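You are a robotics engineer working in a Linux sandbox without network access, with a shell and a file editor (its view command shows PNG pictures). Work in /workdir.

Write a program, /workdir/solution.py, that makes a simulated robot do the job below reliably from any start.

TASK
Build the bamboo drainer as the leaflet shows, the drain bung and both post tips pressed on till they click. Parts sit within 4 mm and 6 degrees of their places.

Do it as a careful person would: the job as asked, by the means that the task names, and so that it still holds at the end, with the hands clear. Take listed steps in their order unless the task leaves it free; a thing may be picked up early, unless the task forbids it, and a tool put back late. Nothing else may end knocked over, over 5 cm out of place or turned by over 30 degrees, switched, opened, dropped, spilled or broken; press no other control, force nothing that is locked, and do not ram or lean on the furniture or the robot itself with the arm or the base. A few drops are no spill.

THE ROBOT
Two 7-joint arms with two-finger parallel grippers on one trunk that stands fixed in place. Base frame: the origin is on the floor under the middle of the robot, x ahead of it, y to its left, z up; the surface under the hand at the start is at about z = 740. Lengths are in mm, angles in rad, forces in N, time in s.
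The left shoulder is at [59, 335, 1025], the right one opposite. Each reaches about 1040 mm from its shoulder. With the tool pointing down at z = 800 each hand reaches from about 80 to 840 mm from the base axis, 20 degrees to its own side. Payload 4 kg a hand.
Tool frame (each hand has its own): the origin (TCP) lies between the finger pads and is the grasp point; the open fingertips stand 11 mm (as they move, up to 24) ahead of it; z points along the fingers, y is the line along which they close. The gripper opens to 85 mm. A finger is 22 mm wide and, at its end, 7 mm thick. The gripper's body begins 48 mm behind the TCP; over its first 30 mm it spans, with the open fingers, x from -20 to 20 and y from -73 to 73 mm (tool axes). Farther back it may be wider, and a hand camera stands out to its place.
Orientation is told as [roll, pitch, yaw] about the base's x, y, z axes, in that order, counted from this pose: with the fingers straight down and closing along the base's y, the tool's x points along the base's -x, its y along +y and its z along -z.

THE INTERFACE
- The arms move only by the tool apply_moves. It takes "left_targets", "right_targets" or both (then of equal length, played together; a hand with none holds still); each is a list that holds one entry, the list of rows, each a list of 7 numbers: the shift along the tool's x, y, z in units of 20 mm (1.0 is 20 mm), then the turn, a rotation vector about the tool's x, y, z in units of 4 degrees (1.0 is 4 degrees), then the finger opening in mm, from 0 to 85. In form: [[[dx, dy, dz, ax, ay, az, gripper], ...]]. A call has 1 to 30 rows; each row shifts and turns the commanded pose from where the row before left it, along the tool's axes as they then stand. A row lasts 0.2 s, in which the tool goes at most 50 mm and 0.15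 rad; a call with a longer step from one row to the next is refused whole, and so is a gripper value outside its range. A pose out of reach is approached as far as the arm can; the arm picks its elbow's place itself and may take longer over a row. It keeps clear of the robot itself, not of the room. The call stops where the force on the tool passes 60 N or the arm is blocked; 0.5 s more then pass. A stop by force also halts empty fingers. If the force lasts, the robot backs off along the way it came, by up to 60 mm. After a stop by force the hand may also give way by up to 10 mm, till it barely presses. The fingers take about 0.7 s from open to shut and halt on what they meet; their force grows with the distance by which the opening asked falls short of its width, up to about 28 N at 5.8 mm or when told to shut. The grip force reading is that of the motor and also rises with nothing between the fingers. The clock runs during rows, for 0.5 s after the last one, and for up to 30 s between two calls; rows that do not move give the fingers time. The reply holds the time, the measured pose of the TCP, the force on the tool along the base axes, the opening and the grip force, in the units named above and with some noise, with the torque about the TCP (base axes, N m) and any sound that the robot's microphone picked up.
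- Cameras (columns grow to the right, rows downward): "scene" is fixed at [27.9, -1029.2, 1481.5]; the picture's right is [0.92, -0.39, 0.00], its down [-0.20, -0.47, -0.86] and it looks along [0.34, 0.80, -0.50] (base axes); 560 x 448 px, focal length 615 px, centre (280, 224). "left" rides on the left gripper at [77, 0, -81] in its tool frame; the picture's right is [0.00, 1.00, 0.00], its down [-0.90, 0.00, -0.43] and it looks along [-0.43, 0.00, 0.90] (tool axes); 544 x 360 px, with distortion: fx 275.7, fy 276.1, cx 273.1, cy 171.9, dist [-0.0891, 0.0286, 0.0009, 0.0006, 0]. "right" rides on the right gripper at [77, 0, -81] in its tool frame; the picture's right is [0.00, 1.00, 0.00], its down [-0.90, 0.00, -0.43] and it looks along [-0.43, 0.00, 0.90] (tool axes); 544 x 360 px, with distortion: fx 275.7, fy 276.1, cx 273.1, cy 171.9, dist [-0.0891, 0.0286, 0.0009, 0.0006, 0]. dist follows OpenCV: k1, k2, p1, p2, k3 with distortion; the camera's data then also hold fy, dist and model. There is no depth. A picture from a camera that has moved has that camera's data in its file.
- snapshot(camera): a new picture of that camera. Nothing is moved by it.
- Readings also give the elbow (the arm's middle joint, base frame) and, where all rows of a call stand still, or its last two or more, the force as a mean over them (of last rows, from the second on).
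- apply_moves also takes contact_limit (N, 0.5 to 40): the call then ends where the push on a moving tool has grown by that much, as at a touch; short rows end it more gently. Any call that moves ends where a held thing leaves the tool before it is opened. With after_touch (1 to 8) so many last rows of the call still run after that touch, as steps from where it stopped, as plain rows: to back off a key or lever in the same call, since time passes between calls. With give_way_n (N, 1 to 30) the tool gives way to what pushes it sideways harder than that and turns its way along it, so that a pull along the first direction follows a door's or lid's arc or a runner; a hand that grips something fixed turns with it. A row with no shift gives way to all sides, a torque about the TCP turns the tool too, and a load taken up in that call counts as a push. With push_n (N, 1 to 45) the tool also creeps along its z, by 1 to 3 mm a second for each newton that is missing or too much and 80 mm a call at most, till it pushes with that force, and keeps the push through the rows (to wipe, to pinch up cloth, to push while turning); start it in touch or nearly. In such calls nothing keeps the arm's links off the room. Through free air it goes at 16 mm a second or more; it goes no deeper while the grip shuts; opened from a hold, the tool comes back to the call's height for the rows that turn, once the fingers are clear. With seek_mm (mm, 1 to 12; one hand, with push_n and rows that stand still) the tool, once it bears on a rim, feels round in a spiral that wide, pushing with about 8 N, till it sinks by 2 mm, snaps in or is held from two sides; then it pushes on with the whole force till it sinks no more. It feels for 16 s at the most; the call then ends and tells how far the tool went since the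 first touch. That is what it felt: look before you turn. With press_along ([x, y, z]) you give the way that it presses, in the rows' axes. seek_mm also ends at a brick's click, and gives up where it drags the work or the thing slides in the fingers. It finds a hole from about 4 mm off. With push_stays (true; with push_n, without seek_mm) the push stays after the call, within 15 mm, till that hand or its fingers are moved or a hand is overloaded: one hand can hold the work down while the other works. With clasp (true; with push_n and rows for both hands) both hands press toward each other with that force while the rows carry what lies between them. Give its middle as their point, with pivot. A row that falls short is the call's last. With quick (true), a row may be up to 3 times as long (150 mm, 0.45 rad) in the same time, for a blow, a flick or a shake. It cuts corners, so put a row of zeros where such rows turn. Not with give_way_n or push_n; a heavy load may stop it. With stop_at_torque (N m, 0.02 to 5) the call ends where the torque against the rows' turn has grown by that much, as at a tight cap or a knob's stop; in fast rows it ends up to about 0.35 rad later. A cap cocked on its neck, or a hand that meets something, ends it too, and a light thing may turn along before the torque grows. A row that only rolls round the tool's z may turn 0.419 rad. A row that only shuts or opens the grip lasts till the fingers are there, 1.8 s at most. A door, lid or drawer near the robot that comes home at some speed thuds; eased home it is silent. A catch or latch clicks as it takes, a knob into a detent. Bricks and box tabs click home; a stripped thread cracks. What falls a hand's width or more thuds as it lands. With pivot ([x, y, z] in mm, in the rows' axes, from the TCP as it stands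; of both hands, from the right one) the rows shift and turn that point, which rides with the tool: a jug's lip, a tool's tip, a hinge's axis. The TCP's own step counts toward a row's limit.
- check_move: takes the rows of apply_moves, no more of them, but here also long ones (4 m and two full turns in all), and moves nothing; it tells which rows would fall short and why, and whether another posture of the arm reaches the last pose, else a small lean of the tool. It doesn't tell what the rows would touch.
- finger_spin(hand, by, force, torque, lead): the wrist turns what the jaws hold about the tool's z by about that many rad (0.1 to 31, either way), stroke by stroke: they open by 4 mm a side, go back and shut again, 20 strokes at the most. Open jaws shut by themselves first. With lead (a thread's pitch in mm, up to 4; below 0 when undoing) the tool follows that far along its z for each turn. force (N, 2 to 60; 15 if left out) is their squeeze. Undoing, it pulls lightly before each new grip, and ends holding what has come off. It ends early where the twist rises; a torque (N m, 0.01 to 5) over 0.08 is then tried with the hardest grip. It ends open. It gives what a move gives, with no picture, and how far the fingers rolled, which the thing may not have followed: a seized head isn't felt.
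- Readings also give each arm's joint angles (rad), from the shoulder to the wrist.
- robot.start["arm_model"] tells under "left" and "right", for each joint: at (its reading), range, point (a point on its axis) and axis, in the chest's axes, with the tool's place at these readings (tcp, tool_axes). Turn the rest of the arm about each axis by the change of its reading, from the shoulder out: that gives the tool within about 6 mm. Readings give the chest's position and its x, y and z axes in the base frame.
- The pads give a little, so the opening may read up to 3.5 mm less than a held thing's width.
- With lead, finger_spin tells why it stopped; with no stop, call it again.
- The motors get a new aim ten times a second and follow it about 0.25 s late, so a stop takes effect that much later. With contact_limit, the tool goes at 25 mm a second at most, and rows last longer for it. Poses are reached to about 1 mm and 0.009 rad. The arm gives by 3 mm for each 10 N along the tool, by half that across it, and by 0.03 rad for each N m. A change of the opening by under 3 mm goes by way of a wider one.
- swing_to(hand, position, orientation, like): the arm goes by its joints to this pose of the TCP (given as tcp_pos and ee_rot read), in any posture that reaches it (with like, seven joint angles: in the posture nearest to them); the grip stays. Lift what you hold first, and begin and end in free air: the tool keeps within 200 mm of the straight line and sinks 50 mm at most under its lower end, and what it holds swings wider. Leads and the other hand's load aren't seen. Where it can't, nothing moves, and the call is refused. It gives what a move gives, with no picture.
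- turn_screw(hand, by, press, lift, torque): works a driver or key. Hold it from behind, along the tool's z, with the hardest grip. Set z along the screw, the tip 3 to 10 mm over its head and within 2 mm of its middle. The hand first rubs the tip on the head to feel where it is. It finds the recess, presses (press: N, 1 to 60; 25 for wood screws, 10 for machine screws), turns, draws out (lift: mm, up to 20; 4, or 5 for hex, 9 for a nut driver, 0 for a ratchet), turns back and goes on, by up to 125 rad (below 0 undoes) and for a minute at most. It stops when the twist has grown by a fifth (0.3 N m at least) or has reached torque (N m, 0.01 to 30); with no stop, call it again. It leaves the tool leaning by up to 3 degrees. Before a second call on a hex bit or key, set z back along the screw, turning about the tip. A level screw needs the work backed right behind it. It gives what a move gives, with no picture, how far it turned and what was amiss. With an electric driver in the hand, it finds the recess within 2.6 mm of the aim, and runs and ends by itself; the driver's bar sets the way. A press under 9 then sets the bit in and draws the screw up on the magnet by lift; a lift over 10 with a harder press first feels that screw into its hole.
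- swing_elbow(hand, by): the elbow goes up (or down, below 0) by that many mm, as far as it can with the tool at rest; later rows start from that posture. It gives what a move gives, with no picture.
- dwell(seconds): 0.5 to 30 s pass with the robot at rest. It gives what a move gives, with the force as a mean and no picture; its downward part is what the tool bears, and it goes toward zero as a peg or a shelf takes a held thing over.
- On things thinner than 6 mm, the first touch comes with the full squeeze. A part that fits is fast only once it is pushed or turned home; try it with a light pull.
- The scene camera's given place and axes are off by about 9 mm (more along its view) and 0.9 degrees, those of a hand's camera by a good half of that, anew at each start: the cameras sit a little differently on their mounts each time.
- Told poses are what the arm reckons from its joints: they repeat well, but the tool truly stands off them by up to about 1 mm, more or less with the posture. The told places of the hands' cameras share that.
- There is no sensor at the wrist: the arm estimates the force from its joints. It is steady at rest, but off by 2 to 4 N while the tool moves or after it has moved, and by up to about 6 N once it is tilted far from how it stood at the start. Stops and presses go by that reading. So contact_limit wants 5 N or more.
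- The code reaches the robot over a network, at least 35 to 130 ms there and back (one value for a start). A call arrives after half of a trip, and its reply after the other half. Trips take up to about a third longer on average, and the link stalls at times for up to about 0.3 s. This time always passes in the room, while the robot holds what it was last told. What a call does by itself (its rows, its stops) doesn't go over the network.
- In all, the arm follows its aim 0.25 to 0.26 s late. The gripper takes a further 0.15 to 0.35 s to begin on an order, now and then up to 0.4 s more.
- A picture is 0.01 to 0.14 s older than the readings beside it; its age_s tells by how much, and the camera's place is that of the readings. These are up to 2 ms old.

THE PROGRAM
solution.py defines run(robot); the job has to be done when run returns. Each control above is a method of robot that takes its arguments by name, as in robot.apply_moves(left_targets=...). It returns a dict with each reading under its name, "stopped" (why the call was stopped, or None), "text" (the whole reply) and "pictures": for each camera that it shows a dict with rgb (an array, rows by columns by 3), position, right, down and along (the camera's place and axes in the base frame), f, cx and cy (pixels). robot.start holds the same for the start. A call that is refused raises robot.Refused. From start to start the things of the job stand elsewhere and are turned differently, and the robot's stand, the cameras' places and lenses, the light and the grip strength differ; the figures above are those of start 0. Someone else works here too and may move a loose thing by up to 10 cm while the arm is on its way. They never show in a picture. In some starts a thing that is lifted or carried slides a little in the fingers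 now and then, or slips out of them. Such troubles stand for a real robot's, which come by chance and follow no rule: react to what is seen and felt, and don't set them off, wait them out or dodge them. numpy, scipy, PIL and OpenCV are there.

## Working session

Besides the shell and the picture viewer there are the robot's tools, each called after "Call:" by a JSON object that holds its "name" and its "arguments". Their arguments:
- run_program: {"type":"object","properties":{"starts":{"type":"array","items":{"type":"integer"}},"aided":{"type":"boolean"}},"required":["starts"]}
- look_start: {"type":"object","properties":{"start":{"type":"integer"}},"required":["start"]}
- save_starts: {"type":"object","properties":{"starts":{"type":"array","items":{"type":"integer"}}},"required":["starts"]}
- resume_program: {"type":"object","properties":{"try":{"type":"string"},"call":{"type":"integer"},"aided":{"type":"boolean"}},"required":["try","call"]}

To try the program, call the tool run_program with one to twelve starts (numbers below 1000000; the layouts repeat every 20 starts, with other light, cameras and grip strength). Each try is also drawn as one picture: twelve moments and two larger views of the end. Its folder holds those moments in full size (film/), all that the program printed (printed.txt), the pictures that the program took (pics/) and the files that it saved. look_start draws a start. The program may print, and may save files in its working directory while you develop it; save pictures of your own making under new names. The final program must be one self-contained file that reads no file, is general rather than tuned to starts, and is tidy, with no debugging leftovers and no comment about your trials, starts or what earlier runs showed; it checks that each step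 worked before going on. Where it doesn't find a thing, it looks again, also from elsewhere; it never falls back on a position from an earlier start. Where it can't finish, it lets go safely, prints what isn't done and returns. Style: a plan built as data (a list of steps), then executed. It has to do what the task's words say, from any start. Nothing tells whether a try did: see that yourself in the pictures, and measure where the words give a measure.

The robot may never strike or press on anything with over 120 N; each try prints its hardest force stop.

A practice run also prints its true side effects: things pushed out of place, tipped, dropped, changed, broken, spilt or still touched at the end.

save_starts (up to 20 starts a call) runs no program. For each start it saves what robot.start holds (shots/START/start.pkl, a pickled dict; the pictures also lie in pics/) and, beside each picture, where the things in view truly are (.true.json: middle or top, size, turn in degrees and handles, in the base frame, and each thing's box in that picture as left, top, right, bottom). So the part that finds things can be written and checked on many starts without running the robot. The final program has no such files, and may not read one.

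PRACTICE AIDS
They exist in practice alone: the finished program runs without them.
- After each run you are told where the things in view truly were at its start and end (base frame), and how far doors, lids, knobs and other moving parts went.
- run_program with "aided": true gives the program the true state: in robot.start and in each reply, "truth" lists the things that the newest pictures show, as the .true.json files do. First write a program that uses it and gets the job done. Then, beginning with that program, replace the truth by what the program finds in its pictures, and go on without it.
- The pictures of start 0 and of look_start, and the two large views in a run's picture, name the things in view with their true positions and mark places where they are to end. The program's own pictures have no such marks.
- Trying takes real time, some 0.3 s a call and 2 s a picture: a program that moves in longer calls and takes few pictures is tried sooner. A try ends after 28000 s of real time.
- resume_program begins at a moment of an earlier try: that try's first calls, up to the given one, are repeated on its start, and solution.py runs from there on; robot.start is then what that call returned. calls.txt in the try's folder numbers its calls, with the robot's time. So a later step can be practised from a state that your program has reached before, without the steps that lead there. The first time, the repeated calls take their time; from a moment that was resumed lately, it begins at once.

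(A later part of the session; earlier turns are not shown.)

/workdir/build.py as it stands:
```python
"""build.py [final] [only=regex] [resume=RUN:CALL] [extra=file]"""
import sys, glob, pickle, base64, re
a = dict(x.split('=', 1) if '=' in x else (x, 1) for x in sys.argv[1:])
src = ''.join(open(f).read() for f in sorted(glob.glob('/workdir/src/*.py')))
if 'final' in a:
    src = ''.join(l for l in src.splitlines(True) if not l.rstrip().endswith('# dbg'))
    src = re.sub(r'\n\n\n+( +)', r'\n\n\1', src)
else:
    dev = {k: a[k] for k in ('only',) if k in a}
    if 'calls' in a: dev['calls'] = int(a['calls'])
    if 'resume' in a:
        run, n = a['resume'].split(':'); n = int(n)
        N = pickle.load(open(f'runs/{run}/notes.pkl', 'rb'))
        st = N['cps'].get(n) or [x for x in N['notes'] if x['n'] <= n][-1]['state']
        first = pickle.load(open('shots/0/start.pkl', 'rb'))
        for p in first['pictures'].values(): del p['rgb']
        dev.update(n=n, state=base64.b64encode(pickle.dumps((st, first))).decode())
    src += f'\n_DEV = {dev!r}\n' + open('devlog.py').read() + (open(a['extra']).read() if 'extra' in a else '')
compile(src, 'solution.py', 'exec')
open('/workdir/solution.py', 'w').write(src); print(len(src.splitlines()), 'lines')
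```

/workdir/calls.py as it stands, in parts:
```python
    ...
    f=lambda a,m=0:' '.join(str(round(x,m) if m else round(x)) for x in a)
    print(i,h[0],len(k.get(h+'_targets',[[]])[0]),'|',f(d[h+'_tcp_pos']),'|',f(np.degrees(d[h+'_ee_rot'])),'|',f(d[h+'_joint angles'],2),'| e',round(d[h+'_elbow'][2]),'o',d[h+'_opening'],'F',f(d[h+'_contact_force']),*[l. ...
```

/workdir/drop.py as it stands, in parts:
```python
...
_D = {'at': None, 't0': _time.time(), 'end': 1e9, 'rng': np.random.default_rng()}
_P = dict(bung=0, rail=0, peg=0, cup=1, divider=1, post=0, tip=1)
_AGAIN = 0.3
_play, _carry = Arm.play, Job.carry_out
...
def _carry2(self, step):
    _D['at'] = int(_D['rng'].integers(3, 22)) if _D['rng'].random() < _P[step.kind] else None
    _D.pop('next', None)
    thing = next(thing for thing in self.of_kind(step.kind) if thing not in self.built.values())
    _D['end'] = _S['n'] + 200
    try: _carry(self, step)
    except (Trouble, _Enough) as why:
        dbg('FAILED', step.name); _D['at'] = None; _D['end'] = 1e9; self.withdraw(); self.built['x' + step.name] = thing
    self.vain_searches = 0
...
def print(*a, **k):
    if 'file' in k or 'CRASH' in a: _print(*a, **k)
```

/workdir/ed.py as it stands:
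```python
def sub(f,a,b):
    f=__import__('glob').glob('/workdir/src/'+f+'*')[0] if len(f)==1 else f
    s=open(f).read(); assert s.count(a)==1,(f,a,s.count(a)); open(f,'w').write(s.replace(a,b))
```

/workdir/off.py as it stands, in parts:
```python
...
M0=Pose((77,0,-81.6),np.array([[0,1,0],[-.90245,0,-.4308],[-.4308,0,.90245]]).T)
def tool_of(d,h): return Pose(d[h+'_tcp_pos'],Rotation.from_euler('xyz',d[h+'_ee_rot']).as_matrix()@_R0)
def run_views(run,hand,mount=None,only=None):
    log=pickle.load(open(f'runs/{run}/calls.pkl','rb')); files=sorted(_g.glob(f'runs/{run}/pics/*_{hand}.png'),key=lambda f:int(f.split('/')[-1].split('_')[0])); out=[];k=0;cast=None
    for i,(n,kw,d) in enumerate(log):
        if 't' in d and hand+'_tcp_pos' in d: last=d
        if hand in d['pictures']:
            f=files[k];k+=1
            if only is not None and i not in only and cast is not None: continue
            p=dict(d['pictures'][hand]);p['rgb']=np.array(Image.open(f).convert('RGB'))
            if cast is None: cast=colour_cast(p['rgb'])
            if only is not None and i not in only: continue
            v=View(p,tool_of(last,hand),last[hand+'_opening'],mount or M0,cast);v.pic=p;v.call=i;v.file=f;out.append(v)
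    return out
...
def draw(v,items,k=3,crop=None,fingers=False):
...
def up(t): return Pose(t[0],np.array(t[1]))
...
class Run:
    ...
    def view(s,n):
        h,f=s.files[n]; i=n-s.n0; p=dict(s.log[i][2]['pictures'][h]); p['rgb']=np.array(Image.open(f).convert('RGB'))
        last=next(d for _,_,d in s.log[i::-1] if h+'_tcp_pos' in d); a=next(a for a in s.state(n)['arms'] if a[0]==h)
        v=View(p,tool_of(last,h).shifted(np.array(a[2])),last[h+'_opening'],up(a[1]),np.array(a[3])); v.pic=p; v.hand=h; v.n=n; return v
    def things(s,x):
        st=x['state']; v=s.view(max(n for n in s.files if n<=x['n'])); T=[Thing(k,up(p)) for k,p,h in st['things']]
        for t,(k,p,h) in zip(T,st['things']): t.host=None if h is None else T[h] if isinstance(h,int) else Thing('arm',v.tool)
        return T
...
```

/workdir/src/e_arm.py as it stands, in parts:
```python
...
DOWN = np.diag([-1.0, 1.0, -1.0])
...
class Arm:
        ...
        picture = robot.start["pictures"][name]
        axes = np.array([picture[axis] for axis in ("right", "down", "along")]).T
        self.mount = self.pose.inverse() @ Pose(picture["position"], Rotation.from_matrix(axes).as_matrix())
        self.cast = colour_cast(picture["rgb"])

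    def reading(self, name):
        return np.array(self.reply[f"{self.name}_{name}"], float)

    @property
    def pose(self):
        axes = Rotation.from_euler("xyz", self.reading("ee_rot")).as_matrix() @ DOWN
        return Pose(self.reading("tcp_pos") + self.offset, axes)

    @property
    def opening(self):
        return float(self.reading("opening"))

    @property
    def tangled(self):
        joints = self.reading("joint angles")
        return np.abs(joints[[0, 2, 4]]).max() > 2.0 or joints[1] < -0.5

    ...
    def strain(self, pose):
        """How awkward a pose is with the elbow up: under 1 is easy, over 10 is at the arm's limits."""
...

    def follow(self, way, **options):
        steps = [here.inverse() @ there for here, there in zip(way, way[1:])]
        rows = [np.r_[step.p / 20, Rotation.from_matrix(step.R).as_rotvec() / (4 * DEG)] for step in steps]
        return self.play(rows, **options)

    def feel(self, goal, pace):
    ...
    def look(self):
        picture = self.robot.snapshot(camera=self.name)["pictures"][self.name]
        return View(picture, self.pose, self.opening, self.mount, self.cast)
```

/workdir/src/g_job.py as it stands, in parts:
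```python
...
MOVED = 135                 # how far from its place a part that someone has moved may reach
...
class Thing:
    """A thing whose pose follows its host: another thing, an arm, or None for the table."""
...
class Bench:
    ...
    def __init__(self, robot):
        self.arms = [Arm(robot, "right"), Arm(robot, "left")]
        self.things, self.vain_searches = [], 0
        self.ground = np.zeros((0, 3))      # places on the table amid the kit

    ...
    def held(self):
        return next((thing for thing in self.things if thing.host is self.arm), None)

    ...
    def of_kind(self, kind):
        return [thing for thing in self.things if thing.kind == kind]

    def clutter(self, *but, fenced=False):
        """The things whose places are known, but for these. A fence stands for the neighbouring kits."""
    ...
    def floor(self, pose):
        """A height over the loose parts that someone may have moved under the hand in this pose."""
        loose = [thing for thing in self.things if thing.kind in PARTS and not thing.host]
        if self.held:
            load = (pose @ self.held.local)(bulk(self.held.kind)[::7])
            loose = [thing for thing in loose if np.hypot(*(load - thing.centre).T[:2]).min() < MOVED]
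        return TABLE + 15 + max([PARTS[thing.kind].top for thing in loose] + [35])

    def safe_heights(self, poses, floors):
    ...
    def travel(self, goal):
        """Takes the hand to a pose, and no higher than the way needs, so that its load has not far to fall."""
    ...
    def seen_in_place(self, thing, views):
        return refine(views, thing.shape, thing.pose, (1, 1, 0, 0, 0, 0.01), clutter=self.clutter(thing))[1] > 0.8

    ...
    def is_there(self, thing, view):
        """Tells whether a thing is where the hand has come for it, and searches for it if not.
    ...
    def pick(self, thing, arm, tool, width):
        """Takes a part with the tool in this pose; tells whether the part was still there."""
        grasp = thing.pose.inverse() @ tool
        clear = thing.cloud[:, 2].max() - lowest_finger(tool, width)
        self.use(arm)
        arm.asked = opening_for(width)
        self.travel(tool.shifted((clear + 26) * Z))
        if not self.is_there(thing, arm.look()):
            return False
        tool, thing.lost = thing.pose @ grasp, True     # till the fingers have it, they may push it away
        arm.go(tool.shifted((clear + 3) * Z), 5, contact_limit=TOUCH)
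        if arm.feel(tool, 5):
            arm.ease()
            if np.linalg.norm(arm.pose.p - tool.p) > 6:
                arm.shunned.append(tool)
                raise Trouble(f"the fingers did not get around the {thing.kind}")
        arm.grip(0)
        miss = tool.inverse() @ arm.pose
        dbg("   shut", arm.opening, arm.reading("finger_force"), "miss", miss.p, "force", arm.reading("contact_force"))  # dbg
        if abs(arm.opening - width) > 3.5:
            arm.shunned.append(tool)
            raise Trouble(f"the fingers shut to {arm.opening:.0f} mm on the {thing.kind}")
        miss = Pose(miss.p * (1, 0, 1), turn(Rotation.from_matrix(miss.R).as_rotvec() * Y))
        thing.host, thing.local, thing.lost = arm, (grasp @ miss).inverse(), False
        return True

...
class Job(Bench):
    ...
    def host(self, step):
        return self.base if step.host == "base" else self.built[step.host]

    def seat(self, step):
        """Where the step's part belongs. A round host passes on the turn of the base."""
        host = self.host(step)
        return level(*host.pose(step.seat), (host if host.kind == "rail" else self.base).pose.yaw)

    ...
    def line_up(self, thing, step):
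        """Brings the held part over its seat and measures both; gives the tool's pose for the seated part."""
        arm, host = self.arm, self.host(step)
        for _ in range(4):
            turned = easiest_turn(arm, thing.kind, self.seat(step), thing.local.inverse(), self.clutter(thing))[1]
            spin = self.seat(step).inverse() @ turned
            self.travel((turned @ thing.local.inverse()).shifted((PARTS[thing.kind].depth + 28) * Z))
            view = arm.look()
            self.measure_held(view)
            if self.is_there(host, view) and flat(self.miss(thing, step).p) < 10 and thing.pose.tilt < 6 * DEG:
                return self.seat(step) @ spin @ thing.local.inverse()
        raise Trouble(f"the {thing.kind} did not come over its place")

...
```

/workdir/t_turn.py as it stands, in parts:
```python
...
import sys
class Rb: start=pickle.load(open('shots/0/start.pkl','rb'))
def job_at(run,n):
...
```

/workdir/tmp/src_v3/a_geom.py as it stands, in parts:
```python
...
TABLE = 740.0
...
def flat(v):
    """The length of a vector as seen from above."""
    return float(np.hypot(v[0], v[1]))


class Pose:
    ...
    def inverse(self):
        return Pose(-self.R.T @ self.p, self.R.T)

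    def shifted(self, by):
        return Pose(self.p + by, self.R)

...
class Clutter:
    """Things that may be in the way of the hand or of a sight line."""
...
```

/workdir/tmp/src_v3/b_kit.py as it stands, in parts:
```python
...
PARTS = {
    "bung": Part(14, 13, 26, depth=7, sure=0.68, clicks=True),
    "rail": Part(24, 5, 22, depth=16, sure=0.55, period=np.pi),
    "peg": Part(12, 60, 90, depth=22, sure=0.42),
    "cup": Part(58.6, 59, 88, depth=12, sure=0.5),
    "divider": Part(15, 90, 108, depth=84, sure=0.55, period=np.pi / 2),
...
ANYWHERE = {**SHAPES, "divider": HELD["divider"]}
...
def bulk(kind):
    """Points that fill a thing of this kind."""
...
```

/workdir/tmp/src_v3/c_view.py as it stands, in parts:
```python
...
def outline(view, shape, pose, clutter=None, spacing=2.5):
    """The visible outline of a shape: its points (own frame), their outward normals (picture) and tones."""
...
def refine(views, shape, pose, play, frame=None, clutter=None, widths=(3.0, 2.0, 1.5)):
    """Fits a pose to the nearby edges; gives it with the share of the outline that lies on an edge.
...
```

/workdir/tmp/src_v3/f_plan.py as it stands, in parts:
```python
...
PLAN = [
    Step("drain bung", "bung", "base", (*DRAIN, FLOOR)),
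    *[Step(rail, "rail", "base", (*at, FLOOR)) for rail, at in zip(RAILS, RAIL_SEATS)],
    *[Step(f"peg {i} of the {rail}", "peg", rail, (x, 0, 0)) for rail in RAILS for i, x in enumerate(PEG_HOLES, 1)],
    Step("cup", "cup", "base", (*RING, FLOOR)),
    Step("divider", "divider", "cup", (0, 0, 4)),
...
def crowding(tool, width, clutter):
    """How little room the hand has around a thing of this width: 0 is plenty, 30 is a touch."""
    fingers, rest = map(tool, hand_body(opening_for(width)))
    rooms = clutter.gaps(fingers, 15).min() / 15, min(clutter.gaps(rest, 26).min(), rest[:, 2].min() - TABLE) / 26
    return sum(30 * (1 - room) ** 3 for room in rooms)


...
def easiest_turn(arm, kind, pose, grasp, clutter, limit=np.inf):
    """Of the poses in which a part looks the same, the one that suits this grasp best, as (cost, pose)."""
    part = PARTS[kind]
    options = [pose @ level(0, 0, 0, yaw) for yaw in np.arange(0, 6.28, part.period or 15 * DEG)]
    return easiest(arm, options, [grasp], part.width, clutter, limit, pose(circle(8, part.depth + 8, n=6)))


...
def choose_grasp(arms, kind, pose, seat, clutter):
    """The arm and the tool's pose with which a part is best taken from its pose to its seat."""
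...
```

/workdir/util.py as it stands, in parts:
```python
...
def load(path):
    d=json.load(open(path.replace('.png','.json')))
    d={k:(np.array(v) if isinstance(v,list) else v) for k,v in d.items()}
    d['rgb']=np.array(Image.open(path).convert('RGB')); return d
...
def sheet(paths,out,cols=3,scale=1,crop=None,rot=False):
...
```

```bash
cd /workdir && cat > q.py <<'E'
from ed import sub
sub('e','''    def follow(self, way, **options):
        steps = [here.inverse() @ there for here, there in zip(way, way[1:])]
''','''    def follow(self, way, **options):
        way = [Pose(at, here.R) for here, there in zip(way, way[1:])
               for at in np.linspace(here.p, there.p, 2 + int(np.linalg.norm(there.p - here.p) / 48))[:-1]] + way[-1:]
        steps = [here.inverse() @ there for here, there in zip(way, way[1:])]
''')
sub('g','''        thing = next(thing for thing in self.of_kind(step.kind) if thing not in self.built.values())
''','''        thing = min((thing for thing in self.of_kind(step.kind) if thing not in self.built.values()),
                    key=lambda thing: flat(thing.centre - self.seat(step).p))
''')
sub('drop.py','''    thing = next(thing for thing in self.of_kind(step.kind) if thing not in self.built.values())
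''','''    thing = min((thing for thing in self.of_kind(step.kind) if thing not in self.built.values()), key=lambda thing: flat(thing.centre - self.seat(step).p))
''')
E
python q.py
cat > t_low.py <<'E'
"""t_low.py RUNGLOB: the foot heights of each planned carry"""
from off import *
import off,sys,glob
off.dbg=lambda *a:None
class Rb: start=pickle.load(open('shots/0/start.pkl','rb'))
def put(arm,pose,opening):
    r=dict(arm.reply); n=arm.name
    r[n+'_tcp_pos']=pose.p; r[n+'_ee_rot']=Rotation.from_matrix(pose.R@DOWN).as_euler('xyz'); r[n+'_opening']=opening; r[n+'_joint angles']=[0]*7; arm.reply=r
for d in sorted(glob.glob('runs/'+sys.argv[1])):
  r=Run(d[5:]); st=r.cps[min(r.cps)]; job=Job(Rb); t0=time.time(); out=[]
  job.things=[Thing(k,up(p)) for k,p,h in st['things']]
  for t,(k,p,h) in zip(job.things,st['things']): t.host=None if h is None else job.things[h]
  for step in PLAN:
    thing=min((t for t in job.of_kind(step.kind) if t not in job.built.values()),key=lambda t:flat(t.centre-job.seat(step).p)); cl=job.clutter(thing)
    arm,tool=choose_grasp(job.arms,thing.kind,thing.pose,job.seat(step),cl)
    if arm is not job.arm: job.arms.reverse()
    g=thing.pose.inverse()@tool; t2=easiest_turn(arm,thing.kind,job.seat(step),g,cl)[1]@g
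    put(arm,tool.shifted(30*Z),PARTS[thing.kind].width); arm.asked=0; thing.host,thing.local=arm,g.inverse(); W=[]
    def along(way,**k): W.append(way); put(arm,way[-1],arm.opening)
    arm.go_along=along; job.travel(t2.shifted((PARTS[thing.kind].depth+28)*Z))
    w=max(W,key=lambda w:flat(w[0].p-w[-1].p)); z=[(p@thing.local).p[2]-TABLE for p in w]
    s=max(arm.strain(tool),arm.strain(t2)); c=max(crowding(t,PARTS[thing.kind].width,cl) for t in (tool,t2))
    out.append(step.kind[:3]+arm.name[0].upper()+':'+''.join('%x'%min(15,round(a/10)) for a in z)+(' !%d'%s)*int(s>3)+(' c%d'%c)*int(c>4))
    thing.host=job.host(step); thing.local=Pose(step.seat); job.built[step.name]=thing
  print(d[5:],int(time.time()-t0),'s',*out)
E
python t_low.py '022*'
```

```text
022_start20 3 s bunR:aaaaaaa755555555 raiR:ccccc95555555 raiR:ccccccccc9555 pegL:555555555555555566 pegL:5555555555555566 pegL:555555555555566 pegL:55555555555566 pegL:5555555555566 pegL:55555555555555566 pegL:5555555555555566 pegL:5555555555555566 pegL:55555555555566 pegL:555555555566 cupR:55555555 divR:555566778899abcccc c4 posL:5555557bbba6555555566 posL:555555555555557bbbccccb7 tipR:57aefffffff tipR:55689abcefff
022_start21 2 s bunR:cccccccccccaaa7555 raiR:ccccccccccaaa raiR:5555555555 pegL:555555555555566 pegL:55555555555566 pegL:5555555555566 pegL:6addda65566 pegL:5555555566 pegL:5555555555555566 pegL:555555555555566 pegL:5555555555566 pegL:555555555566 pegL:55555555566 cupR:cccccc divR:556788ccccc c4 posL:557bbbbbb755555566 posL:5555555555556abcccca7 tipR:55689abcefff tipR:556789acdefff
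022_start22 2 s bunR:cccccccccccccc95555 raiR:59ccccccccc955 raiR:5559cccccccc9 pegL:55555555555566 pegL:555555555566 pegL:55555555566 pegL:5555555566 pegL:555555566 pegL:55555555555566 pegL:555555555566 pegL:555555555566 pegL:5555555566 pegL:555555566 cupR:cccccccccc divR:55678bcccc c4 posL:557bbbbbbbbba65566 posL:555558bbbb75557bccca7 tipR:556789acdefff tipR:556789abcdefff
022_start23 2 s bunR:cccc955555555555 raiR:555555555555 raiR:5555555555 pegL:5555555555555566 pegL:555555555555566 pegL:adeeed96555566 pegL:5555555555566 pegL:555888875566 pegL:5555555555555566 pegL:5555555555555566 pegL:55555555555566 pegL:5555555555566 pegL:5555555555566 cupR:555555555 divR:555667889accccc c4 posL:555555555555555566 posL:5555556aabbbbbbcccca7 tipR:56789bdefff tipR:5679adffff
022_start24 2 s bunR:ccccccccc955555 raiL:55555555555555 raiL:bbbbbbbbbbb85 pegL:5555555555566 pegL:555555555566 pegL:5555555566 pegL:555555566 pegL:55555566 pegL:5555555555566 pegL:55555555555566 pegL:555555555566 pegL:5555555566 pegL:55555555566 cupR:cccccccc divR:558cccccc c4 posL:55556abbbbbbba6566 posL:55557bbbbbbb756abbb76 tipL:6adffffffff tipR:55689abcefff
022_start25 3 s bunR:9cccccc955555555 raiR:55555555555 c8 raiR:555555555 pegL:55555555555555566 pegL:5555555555555566 pegL:7beeeb755555566 pegL:55555555555566 pegL:555555555566 pegL:55555555555555566 pegL:5555555555555566 pegL:555555555555566 pegL:55555555555566 pegL:5555555555566 cupR:ccccccccccc divR:558cccccc c4 posL:5555555555555555566 posL:55555555556abbbbccccb7 tipR:59cefffffff tipR:55689abcefff
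022_start26 2 s bunR:cccccccccccc955555 raiR:555555555555 raiR:59ccccc955 pegL:55555555555566 pegL:5555555555566 pegL:555555555566 pegL:57776555566 pegL:555555566 pegL:55555555555566 pegL:5555555555566 pegL:555555555566 pegL:55555555566 pegL:5555555566 cupR:ccc95555 divR:5556789bbbcc c4 posL:558bbbbbb855555566 posL:5555555555557bbcccca7 tipR:56789bdefff tipR:5679adffff
022_start27 2 s bunR:ccccccccccc9555555 raiR:cccccc955555 raiR:ccccccccc9 pegR:8888555555555566 pegR:5555555555555566 pegR:beffffc8555566 pegL:57beeeeda65566 pegL:5555555555566 pegL:555555555555555566 pegL:5555555555555566 pegR:5555555555555566 pegL:55555555555566 pegL:55555555555566 cupR:5555555 divR:555667889accccc c4 posR:55555555555555566 posL:555557bbbbbbbbbccca7 tipR:55689abcdfff tipR:5567889abcdefff
022_start28 3 s bunR:ccccccccccccc955555 raiL:cccccc9555555 c8 raiL:5555555555 pegL:55555555555555555 pegL:555555555555555 pegL:555555555555555 pegL:57888655555555 pegL:5555555555555 pegL:555555555555555 pegL:55555555555555 pegL:55555555555555 pegL:555555555555 pegL:555555555555 cupR:cccccccc9 divR:5556789bbbcc c4 posL:55555555555555555555 posL:55555558bbbbbbbbccccb7 tipL:57aefffffff tipL:556789acdefff
022_start29 2 s bunL:55557aaaaa75555555 raiL:5555555555555 raiL:55555555555 pegL:5555555555555566 pegL:555555555555566 pegL:55555555555566 pegL:7beeeb755566 pegL:555555555566 pegL:555555555555566 pegL:55555555555566 pegL:5555555555566 pegL:555555555566 pegL:555555555566 cupR:ccccccccc divR:55678bccccc c4 posL:5555555555555555566 posL:5555556abbbbbbbccccb7 tipL:567beffffff tipR:55689abcdfff
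022_start30 2 s bunR:cccccc95555555555 raiR:cc95555555555 raiR:55555555555 pegR:55555555555555566 pegR:5555555555555566 pegR:555555555555566 pegL:7beeeb75555566 pegL:5555555555566 pegL:5555555555555566 pegL:555555555555566 pegL:55555555555566 pegL:5555555555566 pegL:5555555555566 cupR:555555555 divR:55556678899abcccc c4 posR:5555555555555555566 posR:5555556abbbbbbbbcccca7 tipR:5679ceffff tipR:556789acdefff
022_start33 2 s bunR:5555555555555555555 raiL:555555555555555 raiR:555555555555 pegL:55555555555566 pegL:555555555566 pegL:55555555566 pegL:55555555555555566 pegL:555555566 pegL:55555555555566 pegL:555555555566 pegL:555555555566 pegL:5555555566 pegL:555555566 cupR:cccccc955 divR:55567889bbbcc c4 posL:557bbbbbbbbb755566 posL:555558bbbb75557bccca7 tipL:556789abcdefff tipL:556789abcdefff
```

```bash
cd /workdir && cat > q.py <<'E'
from off import *
import glob
for d in sorted(glob.glob('runs/022*')):
    r=Run(d[5:]); out=[]
    for x in r.notes:
        if x['what']=='locate' and x['kind'] in('cup','bung','rail') and x['n'] in r.files:
            T=r.things(x)
            if any(t.host and t.host.kind=='arm' for t in T): continue
            v=r.view(x['n']); s=x['kind']+':'
            for t in T:
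                if t.kind in('divider','cup') and not t.host and t.kind!=x['kind']:
                    cl=Clutter([o.cloud for o in T if o is not t]); n=len(outline(v,t.shape,t.pose,cl)[0])
                    q=lambda p:refine([v],t.shape,p,(1,1,0,0,0,.01),clutter=cl)[1]
                    if n: s+=' %s%d %.2f/%.2f'%(t.kind[0],n,q(t.pose),max(q(t.pose.shifted(70*a)) for a in(X,Y,-X,-Y)))
            out.append(s)
    print(d[-2:],*out,sep=' | ')
E
python q.py
```

```text
20 | bung: c164 0.77/0.24 | rail: d40 0.51/0.33 | rail: d2 0.00/0.16 | cup:
21 | bung: c403 0.94/0.32 | rail: d15 0.80/0.10 | rail: d43 0.88/0.41 | rail: | cup: d171 0.99/0.22
22 | bung: c27 0.70/0.31 d153 0.87/0.39 | rail: d32 0.86/0.16 | rail: c9 0.89/0.22 | cup: d98 0.94/0.19
23 | bung: | rail: | rail: | cup: d92 0.92/0.15
24 | bung: d48 0.96/0.37 | rail: | rail: | cup: d176 0.91/0.18
25 | bung: c8 0.00/0.14 d93 0.95/0.68 | rail: | rail: | cup:
26 | bung: d51 0.96/0.31 | rail: | rail: | cup: d12 1.00/0.14
27 | bung: d21 0.90/0.13 | rail: d48 0.85/0.35 | rail: c8 0.00/0.00 d27 0.92/0.19 | cup:
28 | bung: | rail: | rail: | cup: d52 0.92/0.17
29 | bung: c19 0.63/0.16 | rail: | rail: | cup: d108 0.99/0.29
30 | bung: d57 0.95/0.17 | rail: | rail:
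33 | bung: d27 0.86/0.18 | bung: | rail: | rail: c11 0.70/0.07 | cup: d148 0.97/0.35
```

```bash
cd /workdir && cat > q.py <<'E'
from ed import sub
sub('g','''        """A height over the loose parts that someone may have moved under the hand in this pose."""
        loose = [thing for thing in self.things if thing.kind in PARTS and not thing.host]
        if self.held:
            load = (pose @ self.held.local)(bulk(self.held.kind)[::7])
            loose = [thing for thing in loose if np.hypot(*(load - thing.centre).T[:2]).min() < MOVED]
        return TABLE + 15 + max([PARTS[thing.kind].top for thing in loose] + [35])
''','''        """A height over the loose parts that someone may have moved, unseen, under the hand in this pose."""
        loose = self.loose
        if self.held:
            load = (pose @ self.held.local)(bulk(self.held.kind)[::7])
            loose = [thing for thing in loose
                     if thing not in self.just_seen and np.hypot(*(load - thing.centre).T[:2]).min() < MOVED]
        return TABLE + 15 + max([PARTS[thing.kind].top for thing in loose] + [35])
''')
sub('g','''    @property
    def base(self):''','''    @property
    def loose(self):
        return [thing for thing in self.things if thing.kind in PARTS and not thing.host]

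    @property
    def base(self):''')
sub('g','self.things, self.vain_searches = [], 0','self.things, self.just_seen, self.vain_searches = [], [], 0')
sub('g','''        if not self.is_there(thing, arm.look()):
            return False
''','''        view = arm.look()
        if not self.is_there(thing, view):
            return False
        self.just_seen = [other for other in self.loose if self.seen_in_place(other, [view])]
''')
sub('drop.py',"_P = dict(bung=0, rail=0, peg=0, cup=1, divider=1, post=0, tip=1)\n_AGAIN = 0.3","_P = dict(bung=0, rail=0, peg=0.4, cup=1, divider=0, post=0.3, tip=0)\n_AGAIN = 0")
E
python q.py; sed -i 's/integers(3, 22)) if _D/integers(4, 16 if step.kind == "cup" else 21)) if _D/' drop.py; python build.py calls=2200 extra=drop.py
```

```text
1855 lines
```

Call:
{"name": "run_program", "arguments": {"starts": [10,2,7,13]}}

```text
start 10: the program ran to its end; ended at 1774 s after 851 calls; force stops 0; side effects: none; picture: runs/023_start10/film.png
truly, at the start (base frame, mm): drainer base middle [526.0, -111.0, 753.0], turned -99.0 degrees; bamboo rail middle [302.0, -18.0, 751.0], turned -101.0 degrees; bamboo rail middle [367.0, -148.0, 751.0], turned -86.0 degrees; bamboo peg middle [335.0, 174.0, 790.0], turned -87.0 degrees; bamboo peg middle [377.0, 176.0, 790.0], turned -87.0 degrees; bamboo peg middle [419.0, 178.0, 790.0], turned -87.0 degrees; bamboo peg middle [461.0, 180.0, 790.0], turned -87.0 degrees; bamboo peg middle [503.0, 182.0, 790.0], turned -87.0 degrees; bamboo peg middle [337.0, 130.0, 790.0], turned -87.0 degrees; bamboo peg middle [379.0, 132.0, 790.0], turned -87.0 degrees; bamboo peg middle [421.0, 134.0, 790.0], turned -87.0 degrees; bamboo peg middle [463.0, 136.0, 790.0], turned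 -87.0 degrees; bamboo peg middle [505.0, 138.0, 790.0], turned -87.0 degrees; glass post middle [545.0, 184.0, 807.0], turned -87.0 degrees; glass post middle [547.0, 140.0, 807.0], turned -87.0 degrees; cutlery cup middle [600.0, -361.0, 784.0], turned 127.0 degrees
truly, at the end (base frame, mm): drainer base middle [529.0, -110.0, 753.0], turned -99.0 degrees; bamboo rail middle [480.0, -67.0, 756.0], turned -99.0 degrees; bamboo rail middle [588.0, -84.0, 756.0], turned -99.0 degrees; bamboo peg middle [491.0, 12.0, 790.0], turned -69.0 degrees; bamboo peg middle [485.0, -28.0, 790.0], turned -68.0 degrees; bamboo peg middle [479.0, -67.0, 790.0], turned -68.0 degrees; bamboo peg middle [601.0, -5.0, 790.0], turned -69.0 degrees; bamboo peg middle [594.0, -45.0, 790.0], turned -39.0 degrees; bamboo peg middle [473.0, -107.0, 790.0], turned -39.0 degrees; bamboo peg middle [467.0, -146.0, 790.0], turned -100.0 degrees; bamboo peg middle [588.0, -84.0, 790.0], turned 176.0 degrees; bamboo peg middle [582.0, -124.0, 790.0], turned -120.0 degrees; bamboo peg middle [576.0, -163.0, 790.0], turned -132.0 degrees; glass post middle [445.0, -207.0, 807.0], turned -129.0 degrees; glass post middle [501.0, -215.0, 807.0], turned -67.0 degrees; cutlery cup middle [568.0, -225.0, 789.0], turned -63.0 degrees

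start 2: the program ran to its end; ended at 1857 s after 870 calls; force stops 0; side effects: none; picture: runs/023_start2/film.png
truly, at the start (base frame, mm): drainer base middle [525.0, -40.0, 753.0], turned -88.0 degrees; bamboo rail middle [286.0, -148.0, 751.0], turned -92.0 degrees; bamboo rail middle [340.0, -79.0, 751.0], turned -95.0 degrees; bamboo peg middle [404.0, 205.0, 790.0], turned -87.0 degrees; bamboo peg middle [446.0, 207.0, 790.0], turned -87.0 degrees; bamboo peg middle [488.0, 210.0, 790.0], turned -87.0 degrees; bamboo peg middle [530.0, 212.0, 790.0], turned -87.0 degrees; bamboo peg middle [572.0, 215.0, 790.0], turned -87.0 degrees; bamboo peg middle [407.0, 161.0, 790.0], turned -87.0 degrees; bamboo peg middle [449.0, 163.0, 790.0], turned -87.0 degrees; bamboo peg middle [491.0, 166.0, 790.0], turned -87.0 degrees; bamboo peg middle [532.0, 168.0, 790.0], turned -87.0 degrees; bamboo peg middle [574.0, 171.0, 790.0], turned -87.0 degrees; glass post middle [614.0, 217.0, 807.0], turned -87.0 degrees; glass post middle [616.0, 173.0, 807.0], turned -87.0 degrees; cutlery cup middle [576.0, -315.0, 784.0], turned 35.0 degrees
truly, at the end (base frame, mm): drainer base middle [529.0, -48.0, 753.0], turned -87.0 degrees; bamboo rail middle [472.0, -15.0, 756.0], turned -87.0 degrees; bamboo rail middle [582.0, -10.0, 756.0], turned -88.0 degrees; bamboo peg middle [468.0, 65.0, 790.0], turned 161.0 degrees; bamboo peg middle [472.0, -15.0, 790.0], turned -55.0 degrees; bamboo peg middle [470.0, 25.0, 790.0], turned -41.0 degrees; bamboo peg middle [579.0, 70.0, 790.0], turned -92.0 degrees; bamboo peg middle [604.0, 39.0, 751.0], turned 0.0 degrees; bamboo peg middle [474.0, -55.0, 790.0], turned -89.0 degrees; bamboo peg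 middle [476.0, -95.0, 790.0], turned -101.0 degrees; bamboo peg middle [582.0, -10.0, 790.0], turned -56.0 degrees; bamboo peg middle [584.0, -50.0, 790.0], turned -56.0 degrees; bamboo peg middle [586.0, -90.0, 790.0], turned -100.0 degrees; glass post middle [466.0, -159.0, 807.0], turned -133.0 degrees; glass post middle [522.0, -156.0, 807.0], turned -161.0 degrees; cutlery cup middle [591.0, -152.0, 789.0], turned 46.0 degrees

start 7: the program ran to its end; ended at 1626 s after 779 calls; force stops 0; side effects: none; picture: runs/023_start7/film.png
truly, at the start (base frame, mm): drainer base middle [479.0, -64.0, 753.0], turned -90.0 degrees; bamboo rail middle [252.0, -56.0, 751.0], turned -83.0 degrees; bamboo rail middle [330.0, -39.0, 751.0], turned -100.0 degrees; bamboo peg middle [261.0, 236.0, 790.0], turned -104.0 degrees; bamboo peg middle [302.0, 226.0, 790.0], turned -104.0 degrees; bamboo peg middle [343.0, 216.0, 790.0], turned -104.0 degrees; bamboo peg middle [384.0, 206.0, 790.0], turned -104.0 degrees; bamboo peg middle [425.0, 197.0, 790.0], turned -104.0 degrees; bamboo peg middle [251.0, 193.0, 790.0], turned -104.0 degrees; bamboo peg middle [292.0, 183.0, 790.0], turned -104.0 degrees; bamboo peg middle [333.0, 174.0, 790.0], turned -104.0 degrees; bamboo peg middle [374.0, 164.0, 790.0], turned -104.0 degrees; bamboo peg middle [414.0, 154.0, 790.0], turned -104.0 degrees; glass post middle [466.0, 187.0, 807.0], turned -104.0 degrees; glass post middle [455.0, 144.0, 807.0], turned -104.0 degrees; cutlery cup middle [566.0, -286.0, 784.0], turned 52.0 degrees
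truly, at the end (base frame, mm): drainer base middle [479.0, -65.0, 753.0], turned -90.0 degrees; bamboo rail middle [424.0, -31.0, 756.0], turned -89.0 degrees; bamboo rail middle [534.0, -29.0, 756.0], turned -89.0 degrees; bamboo peg middle [423.0, 49.0, 790.0], turned -44.0 degrees; bamboo peg middle [423.0, 9.0, 790.0], turned -22.0 degrees; bamboo peg middle [424.0, -71.0, 790.0], turned -59.0 degrees; bamboo peg middle [533.0, 10.0, 790.0], turned -59.0 degrees; bamboo peg middle [534.0, -30.0, 790.0], turned -149.0 degrees; bamboo peg middle [424.0, -31.0, 790.0], turned -101.0 degrees; bamboo peg middle [424.0, -111.0, 790.0], turned -102.0 degrees; bamboo peg middle [533.0, 51.0, 790.0], turned -59.0 degrees; bamboo peg middle [534.0, -70.0, 790.0], turned 21.0 degrees; bamboo peg middle [535.0, -110.0, 790.0], turned 121.0 degrees; glass post middle [412.0, -174.0, 807.0], turned 178.0 degrees; glass post middle [468.0, -174.0, 807.0], turned -135.0 degrees; cutlery cup middle [536.0, -172.0, 789.0], turned 65.0 degrees

start 13: the program ran to its end; ended at 2432 s after 1048 calls; force stops 0; side effects: none; picture: runs/023_start13/film.png
truly, at the start (base frame, mm): drainer base middle [488.0, 106.0, 753.0], turned -86.0 degrees; bamboo rail middle [243.0, 220.0, 751.0], turned -98.0 degrees; bamboo rail middle [322.0, -8.0, 751.0], turned -84.0 degrees; bamboo peg middle [355.0, 347.0, 790.0], turned -84.0 degrees; bamboo peg middle [397.0, 351.0, 790.0], turned -84.0 degrees; bamboo peg middle [439.0, 355.0, 790.0], turned -84.0 degrees; bamboo peg middle [481.0, 359.0, 790.0], turned -84.0 degrees; bamboo peg middle [523.0, 363.0, 790.0], turned -84.0 degrees; bamboo peg middle [360.0, 303.0, 790.0], turned -84.0 degrees;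 bamboo peg middle [402.0, 307.0, 790.0], turned -84.0 degrees; bamboo peg middle [443.0, 311.0, 790.0], turned -84.0 degrees; bamboo peg middle [485.0, 316.0, 790.0], turned -84.0 degrees; bamboo peg middle [527.0, 320.0, 790.0], turned -84.0 degrees; glass post middle [564.0, 368.0, 807.0], turned -84.0 degrees; glass post middle [569.0, 324.0, 807.0], turned -84.0 degrees; cutlery cup middle [596.0, -147.0, 784.0], turned 55.0 degrees
truly, at the end (base frame, mm): drainer base middle [497.0, 109.0, 753.0], turned -87.0 degrees; bamboo rail middle [440.0, 142.0, 756.0], turned -87.0 degrees; bamboo rail middle [550.0, 147.0, 756.0], turned -87.0 degrees; bamboo peg middle [436.0, 222.0, 790.0], turned -86.0 degrees; bamboo peg middle [438.0, 182.0, 790.0], turned -57.0 degrees; bamboo peg middle [440.0, 142.0, 790.0], turned -57.0 degrees; bamboo peg middle [547.0, 227.0, 790.0], turned 157.0 degrees; bamboo peg middle [549.0, 187.0, 790.0], turned -55.0 degrees; bamboo peg middle [442.0, 102.0, 790.0], turned 119.0 degrees; bamboo peg middle [444.0, 62.0, 790.0], turned -105.0 degrees; bamboo peg middle [551.0, 147.0, 790.0], turned -121.0 degrees; bamboo peg middle [519.0, 120.0, 751.0], turned 1.0 degrees; bamboo peg middle [554.0, 67.0, 790.0], turned -53.0 degrees; glass post middle [433.0, -2.0, 807.0], turned 149.0 degrees; glass post middle [490.0, 1.0, 807.0], turned -132.0 degrees; cutlery cup middle [558.0, 4.0, 789.0], turned 101.0 degrees
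```

```bash
cd /workdir; python rep2.py '023*' 260; grep -h "DROP" runs/023*/log.txt | awk '{printf "%s ", $0} END {print ""}' | sed 's/  */ /g; s/DROP //g; s/ [0-9]*s\]/]/g'
```

```text
023_start2
   peg 4c: 169 D-77,56,55 178!peg does not sit in its place 180Spe (90d 0.8) Tl42 196!left (stopped in row 5 (left 198Spe (90d 0.78) Tl42 215!left (stopped in row 5 (left 217Spe (90d 0.81) Tl47 234!left (stopped in row 5 (l ... d in row 5 (left 352Spe FAILED >364
   peg 5c: 377 D-115,56,24 >394
   peg 4o: 455 D-75,-54,38 471!peg did not go in 486!peg did not go in Tl0 put-5/0 494Spe (90d 0.79) Tl6 put0/0 521Spe (0d 0.71) >557
   peg 5o: 571 D-106,-54,64 580!peg does not sit in its place 582Spe (88d 0.79) Tl17 put0/0 608Spe (0d 0.76) 636Sra 636Sba >660
   cup: 668 D180,47,49 670Scu (90d 0.65) Tr16 put0/90 698Scu (90d 0.72) Tr2 put1/0 726Scu (0d 0.84) 741Scu (0d 0.86) >772
023_start7
   peg 1c: 115 D-96,-7,45 117Spe (90d 0.81) Tl3 put0/0 148Spe (0d 1.0) >180
   peg 2c: 188 D5,55,53 197!peg does not sit in its place 199Spe (90d 0.94) Tr9 put1/90 229Spe (90d 0.97) Tr1 246Spe (90d 0.99) Tr3 put0/0 273Spe (0d 0.99) >304
   peg 3o: 410 D-64,-80,55 412Spe (89d 0.92) Tl13 put0/0 442Spe (0d 0.98) >471
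   peg 4o: 479 D-75,-56,56 488!peg does not sit in its place 490Spe (60d 0.71) Tl14 put0/0 517Spe (0d 0.96) >547
   cup: 578 D109,57,28 >596
   post 2: 649 D89,-63,100 651Spo (73d 0.77) Tr17 put0/90 682Spo SWING (90d 0.93) Tr2 put0/0 712Spo (0d 0.97) >741
023_start10
   peg 2c: 132 D5,55,57 141!peg does not sit in its place 143Spe (90d 0.9) Tl12 167!part slipped out of the fingers 168Spe (90d 1.0) Tr4 194!part slipped out of the fingers 196Spe (90d 0.99) Tr4 put-2/0 223Spe (0d 0.99) >258
   peg 1o: 327 D43,-55,54 341!peg did not go in 362!peg did not go in Tl0 put22/0 370Spe (0d 0.97) >400
   peg 3o: 438 D-162,-107,45 440Spe (90d 0.96) Tl4 put0/0 467Spe (0d 0.98) >497
   cup: 561 D163,79,50 563Scu (90d 0.77) Tr19 585!part slipped out of the fingers 586Scu (91d 0.8) Tr17 put0/90 614Scu (90d 0.75) Tr1 630Scu (90d 0.78) Tr1 put3/0 657Scu (0d 0.83) >688
   post 1: 722 D108,-10,56 731!post does not sit in its place 733Spo (85d 0.81) Tr22 put2/0 759Spo (0d 0.97) >789
023_start13
   peg 2c: 139 D6,56,56 148!peg does not sit in its place 150Spe (90d 0.96) Tl27 166!left (stopped in row 5 (left 169Spe (90d 0.96) Tl28 187!fingers did not get around the peg 190Spe (90d 0.97) Tl32 208!left (stopped in row ...  not get around the peg FAILED >335
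   peg 3c: 346 D-36,65,37 356!peg does not sit in its place 358Spe (90d 0.86) Tr39 375!right (stopped in row 12 (ri Tl40 385!left (stopped in row 5 (left 387Spe (90d 0.69) Tl39 402!left (stopped in row 8 (left Tl39 409!left ... d 0.95) (90d 0.69) Tl45 FAILED >538
   peg 5c: 565 D-131,47,100 567Spe (83d 0.89) Tl7 put0/0 595Spe (0d 0.95) >626
   peg 2o: 651 D6,-56,100 660!peg does not sit in its place 662Spe (76d 0.85) Tr16 put-1/0 692Spe (0d 0.87) >724
   cup: 798 D145,64,106 800Scu (91d 0.74) Tr5 put0/0 827Scu (0d 0.84) >859
   divider: 862Sdi (0d 0.91) >893
   post 2: 923 D-110,19,105 925Spo (85d 0.84) Tl12 put0/0 952Spo (0d 0.95) >983
[132] peg [ 5. 55. 57.] [327] peg [ 43. -55. 54.] [438] peg [-162. -107. 45.] [561] cup [163. 79. 50.] [722] post [108. -10. 56.] [139] peg [ 6. 56. 56.] [346] peg [-36. 65. 37.] [565] peg [-131. 47. 100.] [651] peg [ 6. -56. 100.] [798] cup [145. 64. 106.] [923] post [-110. 19. 105.] [169] peg [-77. 56. 55.] [377] peg [-115. 56. 24.] [455] peg [-75. -54. 38.] [571] peg [-106. -54. 64.] [668] cup [180. 47. 49.] [115] peg [-96. -7. 45.] [188] peg [ 5. 55. 53.] [410] peg [-64. -80. 55.] [479] peg [-75. -56. 56.] [578] cup [109. 57. 28.] [649] post [ 89. -63. 100.] 
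```

```bash
cd /workdir; cat > q.py <<'E'
from off import *
ims=[]
for run,ns in (('023_start2',[192]),('023_start13',[162,370]),('023_start10',[155]),('023_start7',[211])):
    r=Run(run)
    for n in ns:
        x=min((x for x in r.notes if x['what']=='fallen'),key=lambda x:abs(x['n']-n)); T=r.things(x); p=T[0].pose.inverse()@up(x['pose'])
        print(run,x['n'],p(0*Z).round(),p(90*Z).round())
        vs=[r.view(m) for m in [m for m in sorted(r.files) if m<=x['n']][-3:]]
        ims+=[draw(v,[(ANYWHERE['peg'],up(x['pose']))],2,330) for v in vs[1:]]
sheet(ims,'tmp/a.png',4)
E
python q.py; W=200 ./lg 023_start13 162 190 'travel\|checkp'; W=200 ./lg 023_start2 192 198 'travel\|checkp';  W=200 ./lg 023_start10 155 196 'checkp'
```

```text
023_start2 192 [-38.  73.  10.] [-128.   77.   10.]
023_start13 162 [35. 17. 12.] [-55.  20.  12.]
023_start13 370 [-41.  44.  14.] [-131.   44.   14.]
023_start10 155 [ 26. -27.  11.] [-42.  31.  12.]
023_start7 212 [-17.  13.  12.] [ 57. -38.  12.]
162 fallen peg q 0.96 d [0. 0. 0.] [0. 0. 0.] at [508. 72.3 752.]
162 found peg (([508., 72., 752.]), 90, 0.96)
162 turning peg left 27.09 [505. 162. 771.] [0. 45. 92.] [492. -117. 830.] [-0. -45. 2.]
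165 locate peg q 1.0 d [-0.03 0.04 0.] [0. -0. 0.01] at [507.9 72.3 752.]
166 TROUBLE the left hand did not arrive (row 5: the force on the tool changed by as much as was asked)
169 SEARCH peg [507.93 72.32 752.04]
176 found peg (([505., 162., 752.]), 90, 0.96)
182 fallen peg q 0.96 d [-0. 0. 0.] [0. 0. 0.] at [508.2 72.3 751.8]
182 found peg (([508., 72., 752.]), 90, 0.96)
182 turning peg left 27.87 [506. 131. 770.] [-0. 45. 92.] [309. 72. 799.] [-0. -45. 62.]
185 locate peg q 0.97 d [-0.24 -0. 0.] [0. -0. 0.1] at [508. 72.3 751.8]
187 TROUBLE the fingers did not get around the peg
190 SEARCH peg [507.96 72.26 751.85]
192 fallen peg q 0.8 d [0. -0. 0.] [0. 0. 0.] at [597.1 0.7 750.1]
192 found peg (([597., 1., 750.]), 90, 0.8)
192 turning peg left 41.69 [597. 22. 771.] [0. 22. 89.] [330. -96. 767.] [0. 23. 239.]
195 locate peg q 1.0 d [0.03 1.81 0.] [-0. -0. 0.18] at [598. 92.5 750.2]
196 TROUBLE the left hand did not arrive (row 5: the force on the tool changed by as much as was asked)
198 SEARCH peg [598.05 92.49 750.24]
155 fallen peg q 0.9 d [0. -0. 0.] [0. 0. 0.] at [497.8 -133.6 751.4]
155 found peg (([498., -134., 751.]), 90, 0.9)
155 turning peg left 12.41 [515. -119. 773.] [-0. -22. 41.] [334. -114. 807.] [-0. 68. 41.]
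155 travel z [177. 184. 191. 198. 204. 211. 218. 225. 232. 238. 245. 252. 259. 265. 272. 279. 286. 293. 299. 306. 313. 320. 326. 333. 340. 340.] j [0.3 0.67 -0.08 1.34 0.05 1.12 -1.15]
157 travel z [340. 340. 333. 325. 318. 311. 304. 297. 290. 283. 276. 268. 261. 254. 247. 240. 233. 226. 218. 211. 204. 197. 190. 183. 176. 169. 161. 154. 147. 140. 133. 130. 130. 130. 130. 130. 130. 1
161 locate peg q 0.92 d [0.03 -0.12 0.] [-0. -0. -0.06] at [565.5 -74.4 752.1]
164 shut 11.6 39.9 miss [0.44 0.46 -0.78] force [-0.3 0.6 0.5]
165 turning peg left 16.35 [514. -119. 802.] [0. -22. 41.] [335. -53. 767.] [0. -22. 221.]
165 travel z [77. 77. 77. 77. 77. 77. 77. 77. 77. 77. 77. 77. 77. 77. 77. 77. 77. 77. 77. 77. 77. 77. 77. 77.] j [0.83 1.07 -0.33 1.01 0.71 1.24 1.14]
167 reply: row 19: the held thing left the tool; the commanded pose is now the measured one
167 TROUBLE the part slipped out of the fingers
168 SEARCH peg [316.75 -61.96 844.8]
168 travel z [132. 137. 143. 148. 153. 159. 164. 169. 175. 180. 185. 191. 196. 201. 207. 212. 217. 223. 228. 233. 239. 244. 249. 255. 260. 260.] j [0.67 0.89 -0.18 1.16 -0.1 1.41 -0.65]
171 travel z [260. 260. 260. 260. 260. 260. 260. 260. 260. 260. 260. 260.] j [0.47 0.57 -0.92 1.47 0.46 1.32 1.72]
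173 travel z [259. 259. 259. 259. 259. 260. 260. 260. 260. 260. 260. 260. 260. 260. 260. 260.] j [0.74 0.65 -0.51 1.16 0.3 1.41 0.5]
175 found peg (([342., -47., 745.]), 89, 0.98)
175 travel z [260. 260. 257. 253. 250. 246. 242. 239. 235. 231. 228. 224. 221. 217. 213. 210. 206. 203. 199. 195. 192. 188. 184. 181. 177. 174.] j [0.79 0.54 -0.03 1.27 0.01 1.32 -1.11]
178 travel z [170. 170. 170. 170. 170. 170. 170. 170. 170. 170. 170. 170.] j [0.5 0.71 -0.87 1.57 0.58 1.14 1.64]
180 travel z [169. 169. 170. 170. 170. 170. 170. 170. 170. 170. 170. 170. 170. 170. 170. 170.] j [0.76 0.76 -0.47 1.26 0.34 1.21 0.48]
182 fallen peg q 1.0 d [0. 0. 0.] [0. 0. 0.] at [342.7 -47.3 745.9]
182 found peg (([343., -47., 746.]), 90, 1.0)
182 turning peg right 3.61 [392. -99. 765.] [-0. 38. -46.] [362. -278. 812.] [-0. -52. -76.]
182 travel z [175. 180. 185. 190. 196. 201. 206. 211. 216. 221. 227. 232. 237. 242. 247. 252. 257. 263. 268. 273. 278. 283. 288. 294. 299. 304. 309. 314. 319. 325. 330. 335. 340. 340.] j [0.82 0.66 0.
185 travel z [340. 340. 340. 330. 320. 310. 299. 289. 279. 268. 258. 248. 237. 227. 217. 207. 196. 186. 176. 165. 155. 145. 134. 127. 127. 127. 127. 127. 128. 129. 130. 131. 132. 132.] j [-1.01 0.23 -
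189 locate peg q 1.0 d [-0.19 -0.02 0.] [0. -0. 0.29] at [342.5 -47.3 745.9]
192 shut 11.6 39.7 miss [-0.02 0.54 -0.35] force [0.4 -0.7 0.8]
193 turning peg right 1.88 [392. -98. 796.] [0. 38. -46.] [361. -277. 812.] [-0. -52. -76.]
193 travel z [84. 92. 100. 106. 112. 112. 112. 112. 112. 115. 150. 185. 185. 185. 185. 189. 192. 195. 196. 196. 196. 195. 194.] j [-0.31 1.04 -0.85 1.75 0.15 0.88 1.89]
194 reply: row 1: the held thing left the tool; the commanded pose is now the measured one
194 TROUBLE the part slipped out of the fingers
196 SEARCH peg [341.82 -46.98 837.39]
196 travel z [227. 233. 240. 247. 253. 260. 260.] j [0.04 0.43 -0.79 1.75 0.34 1.1 1.41]
```

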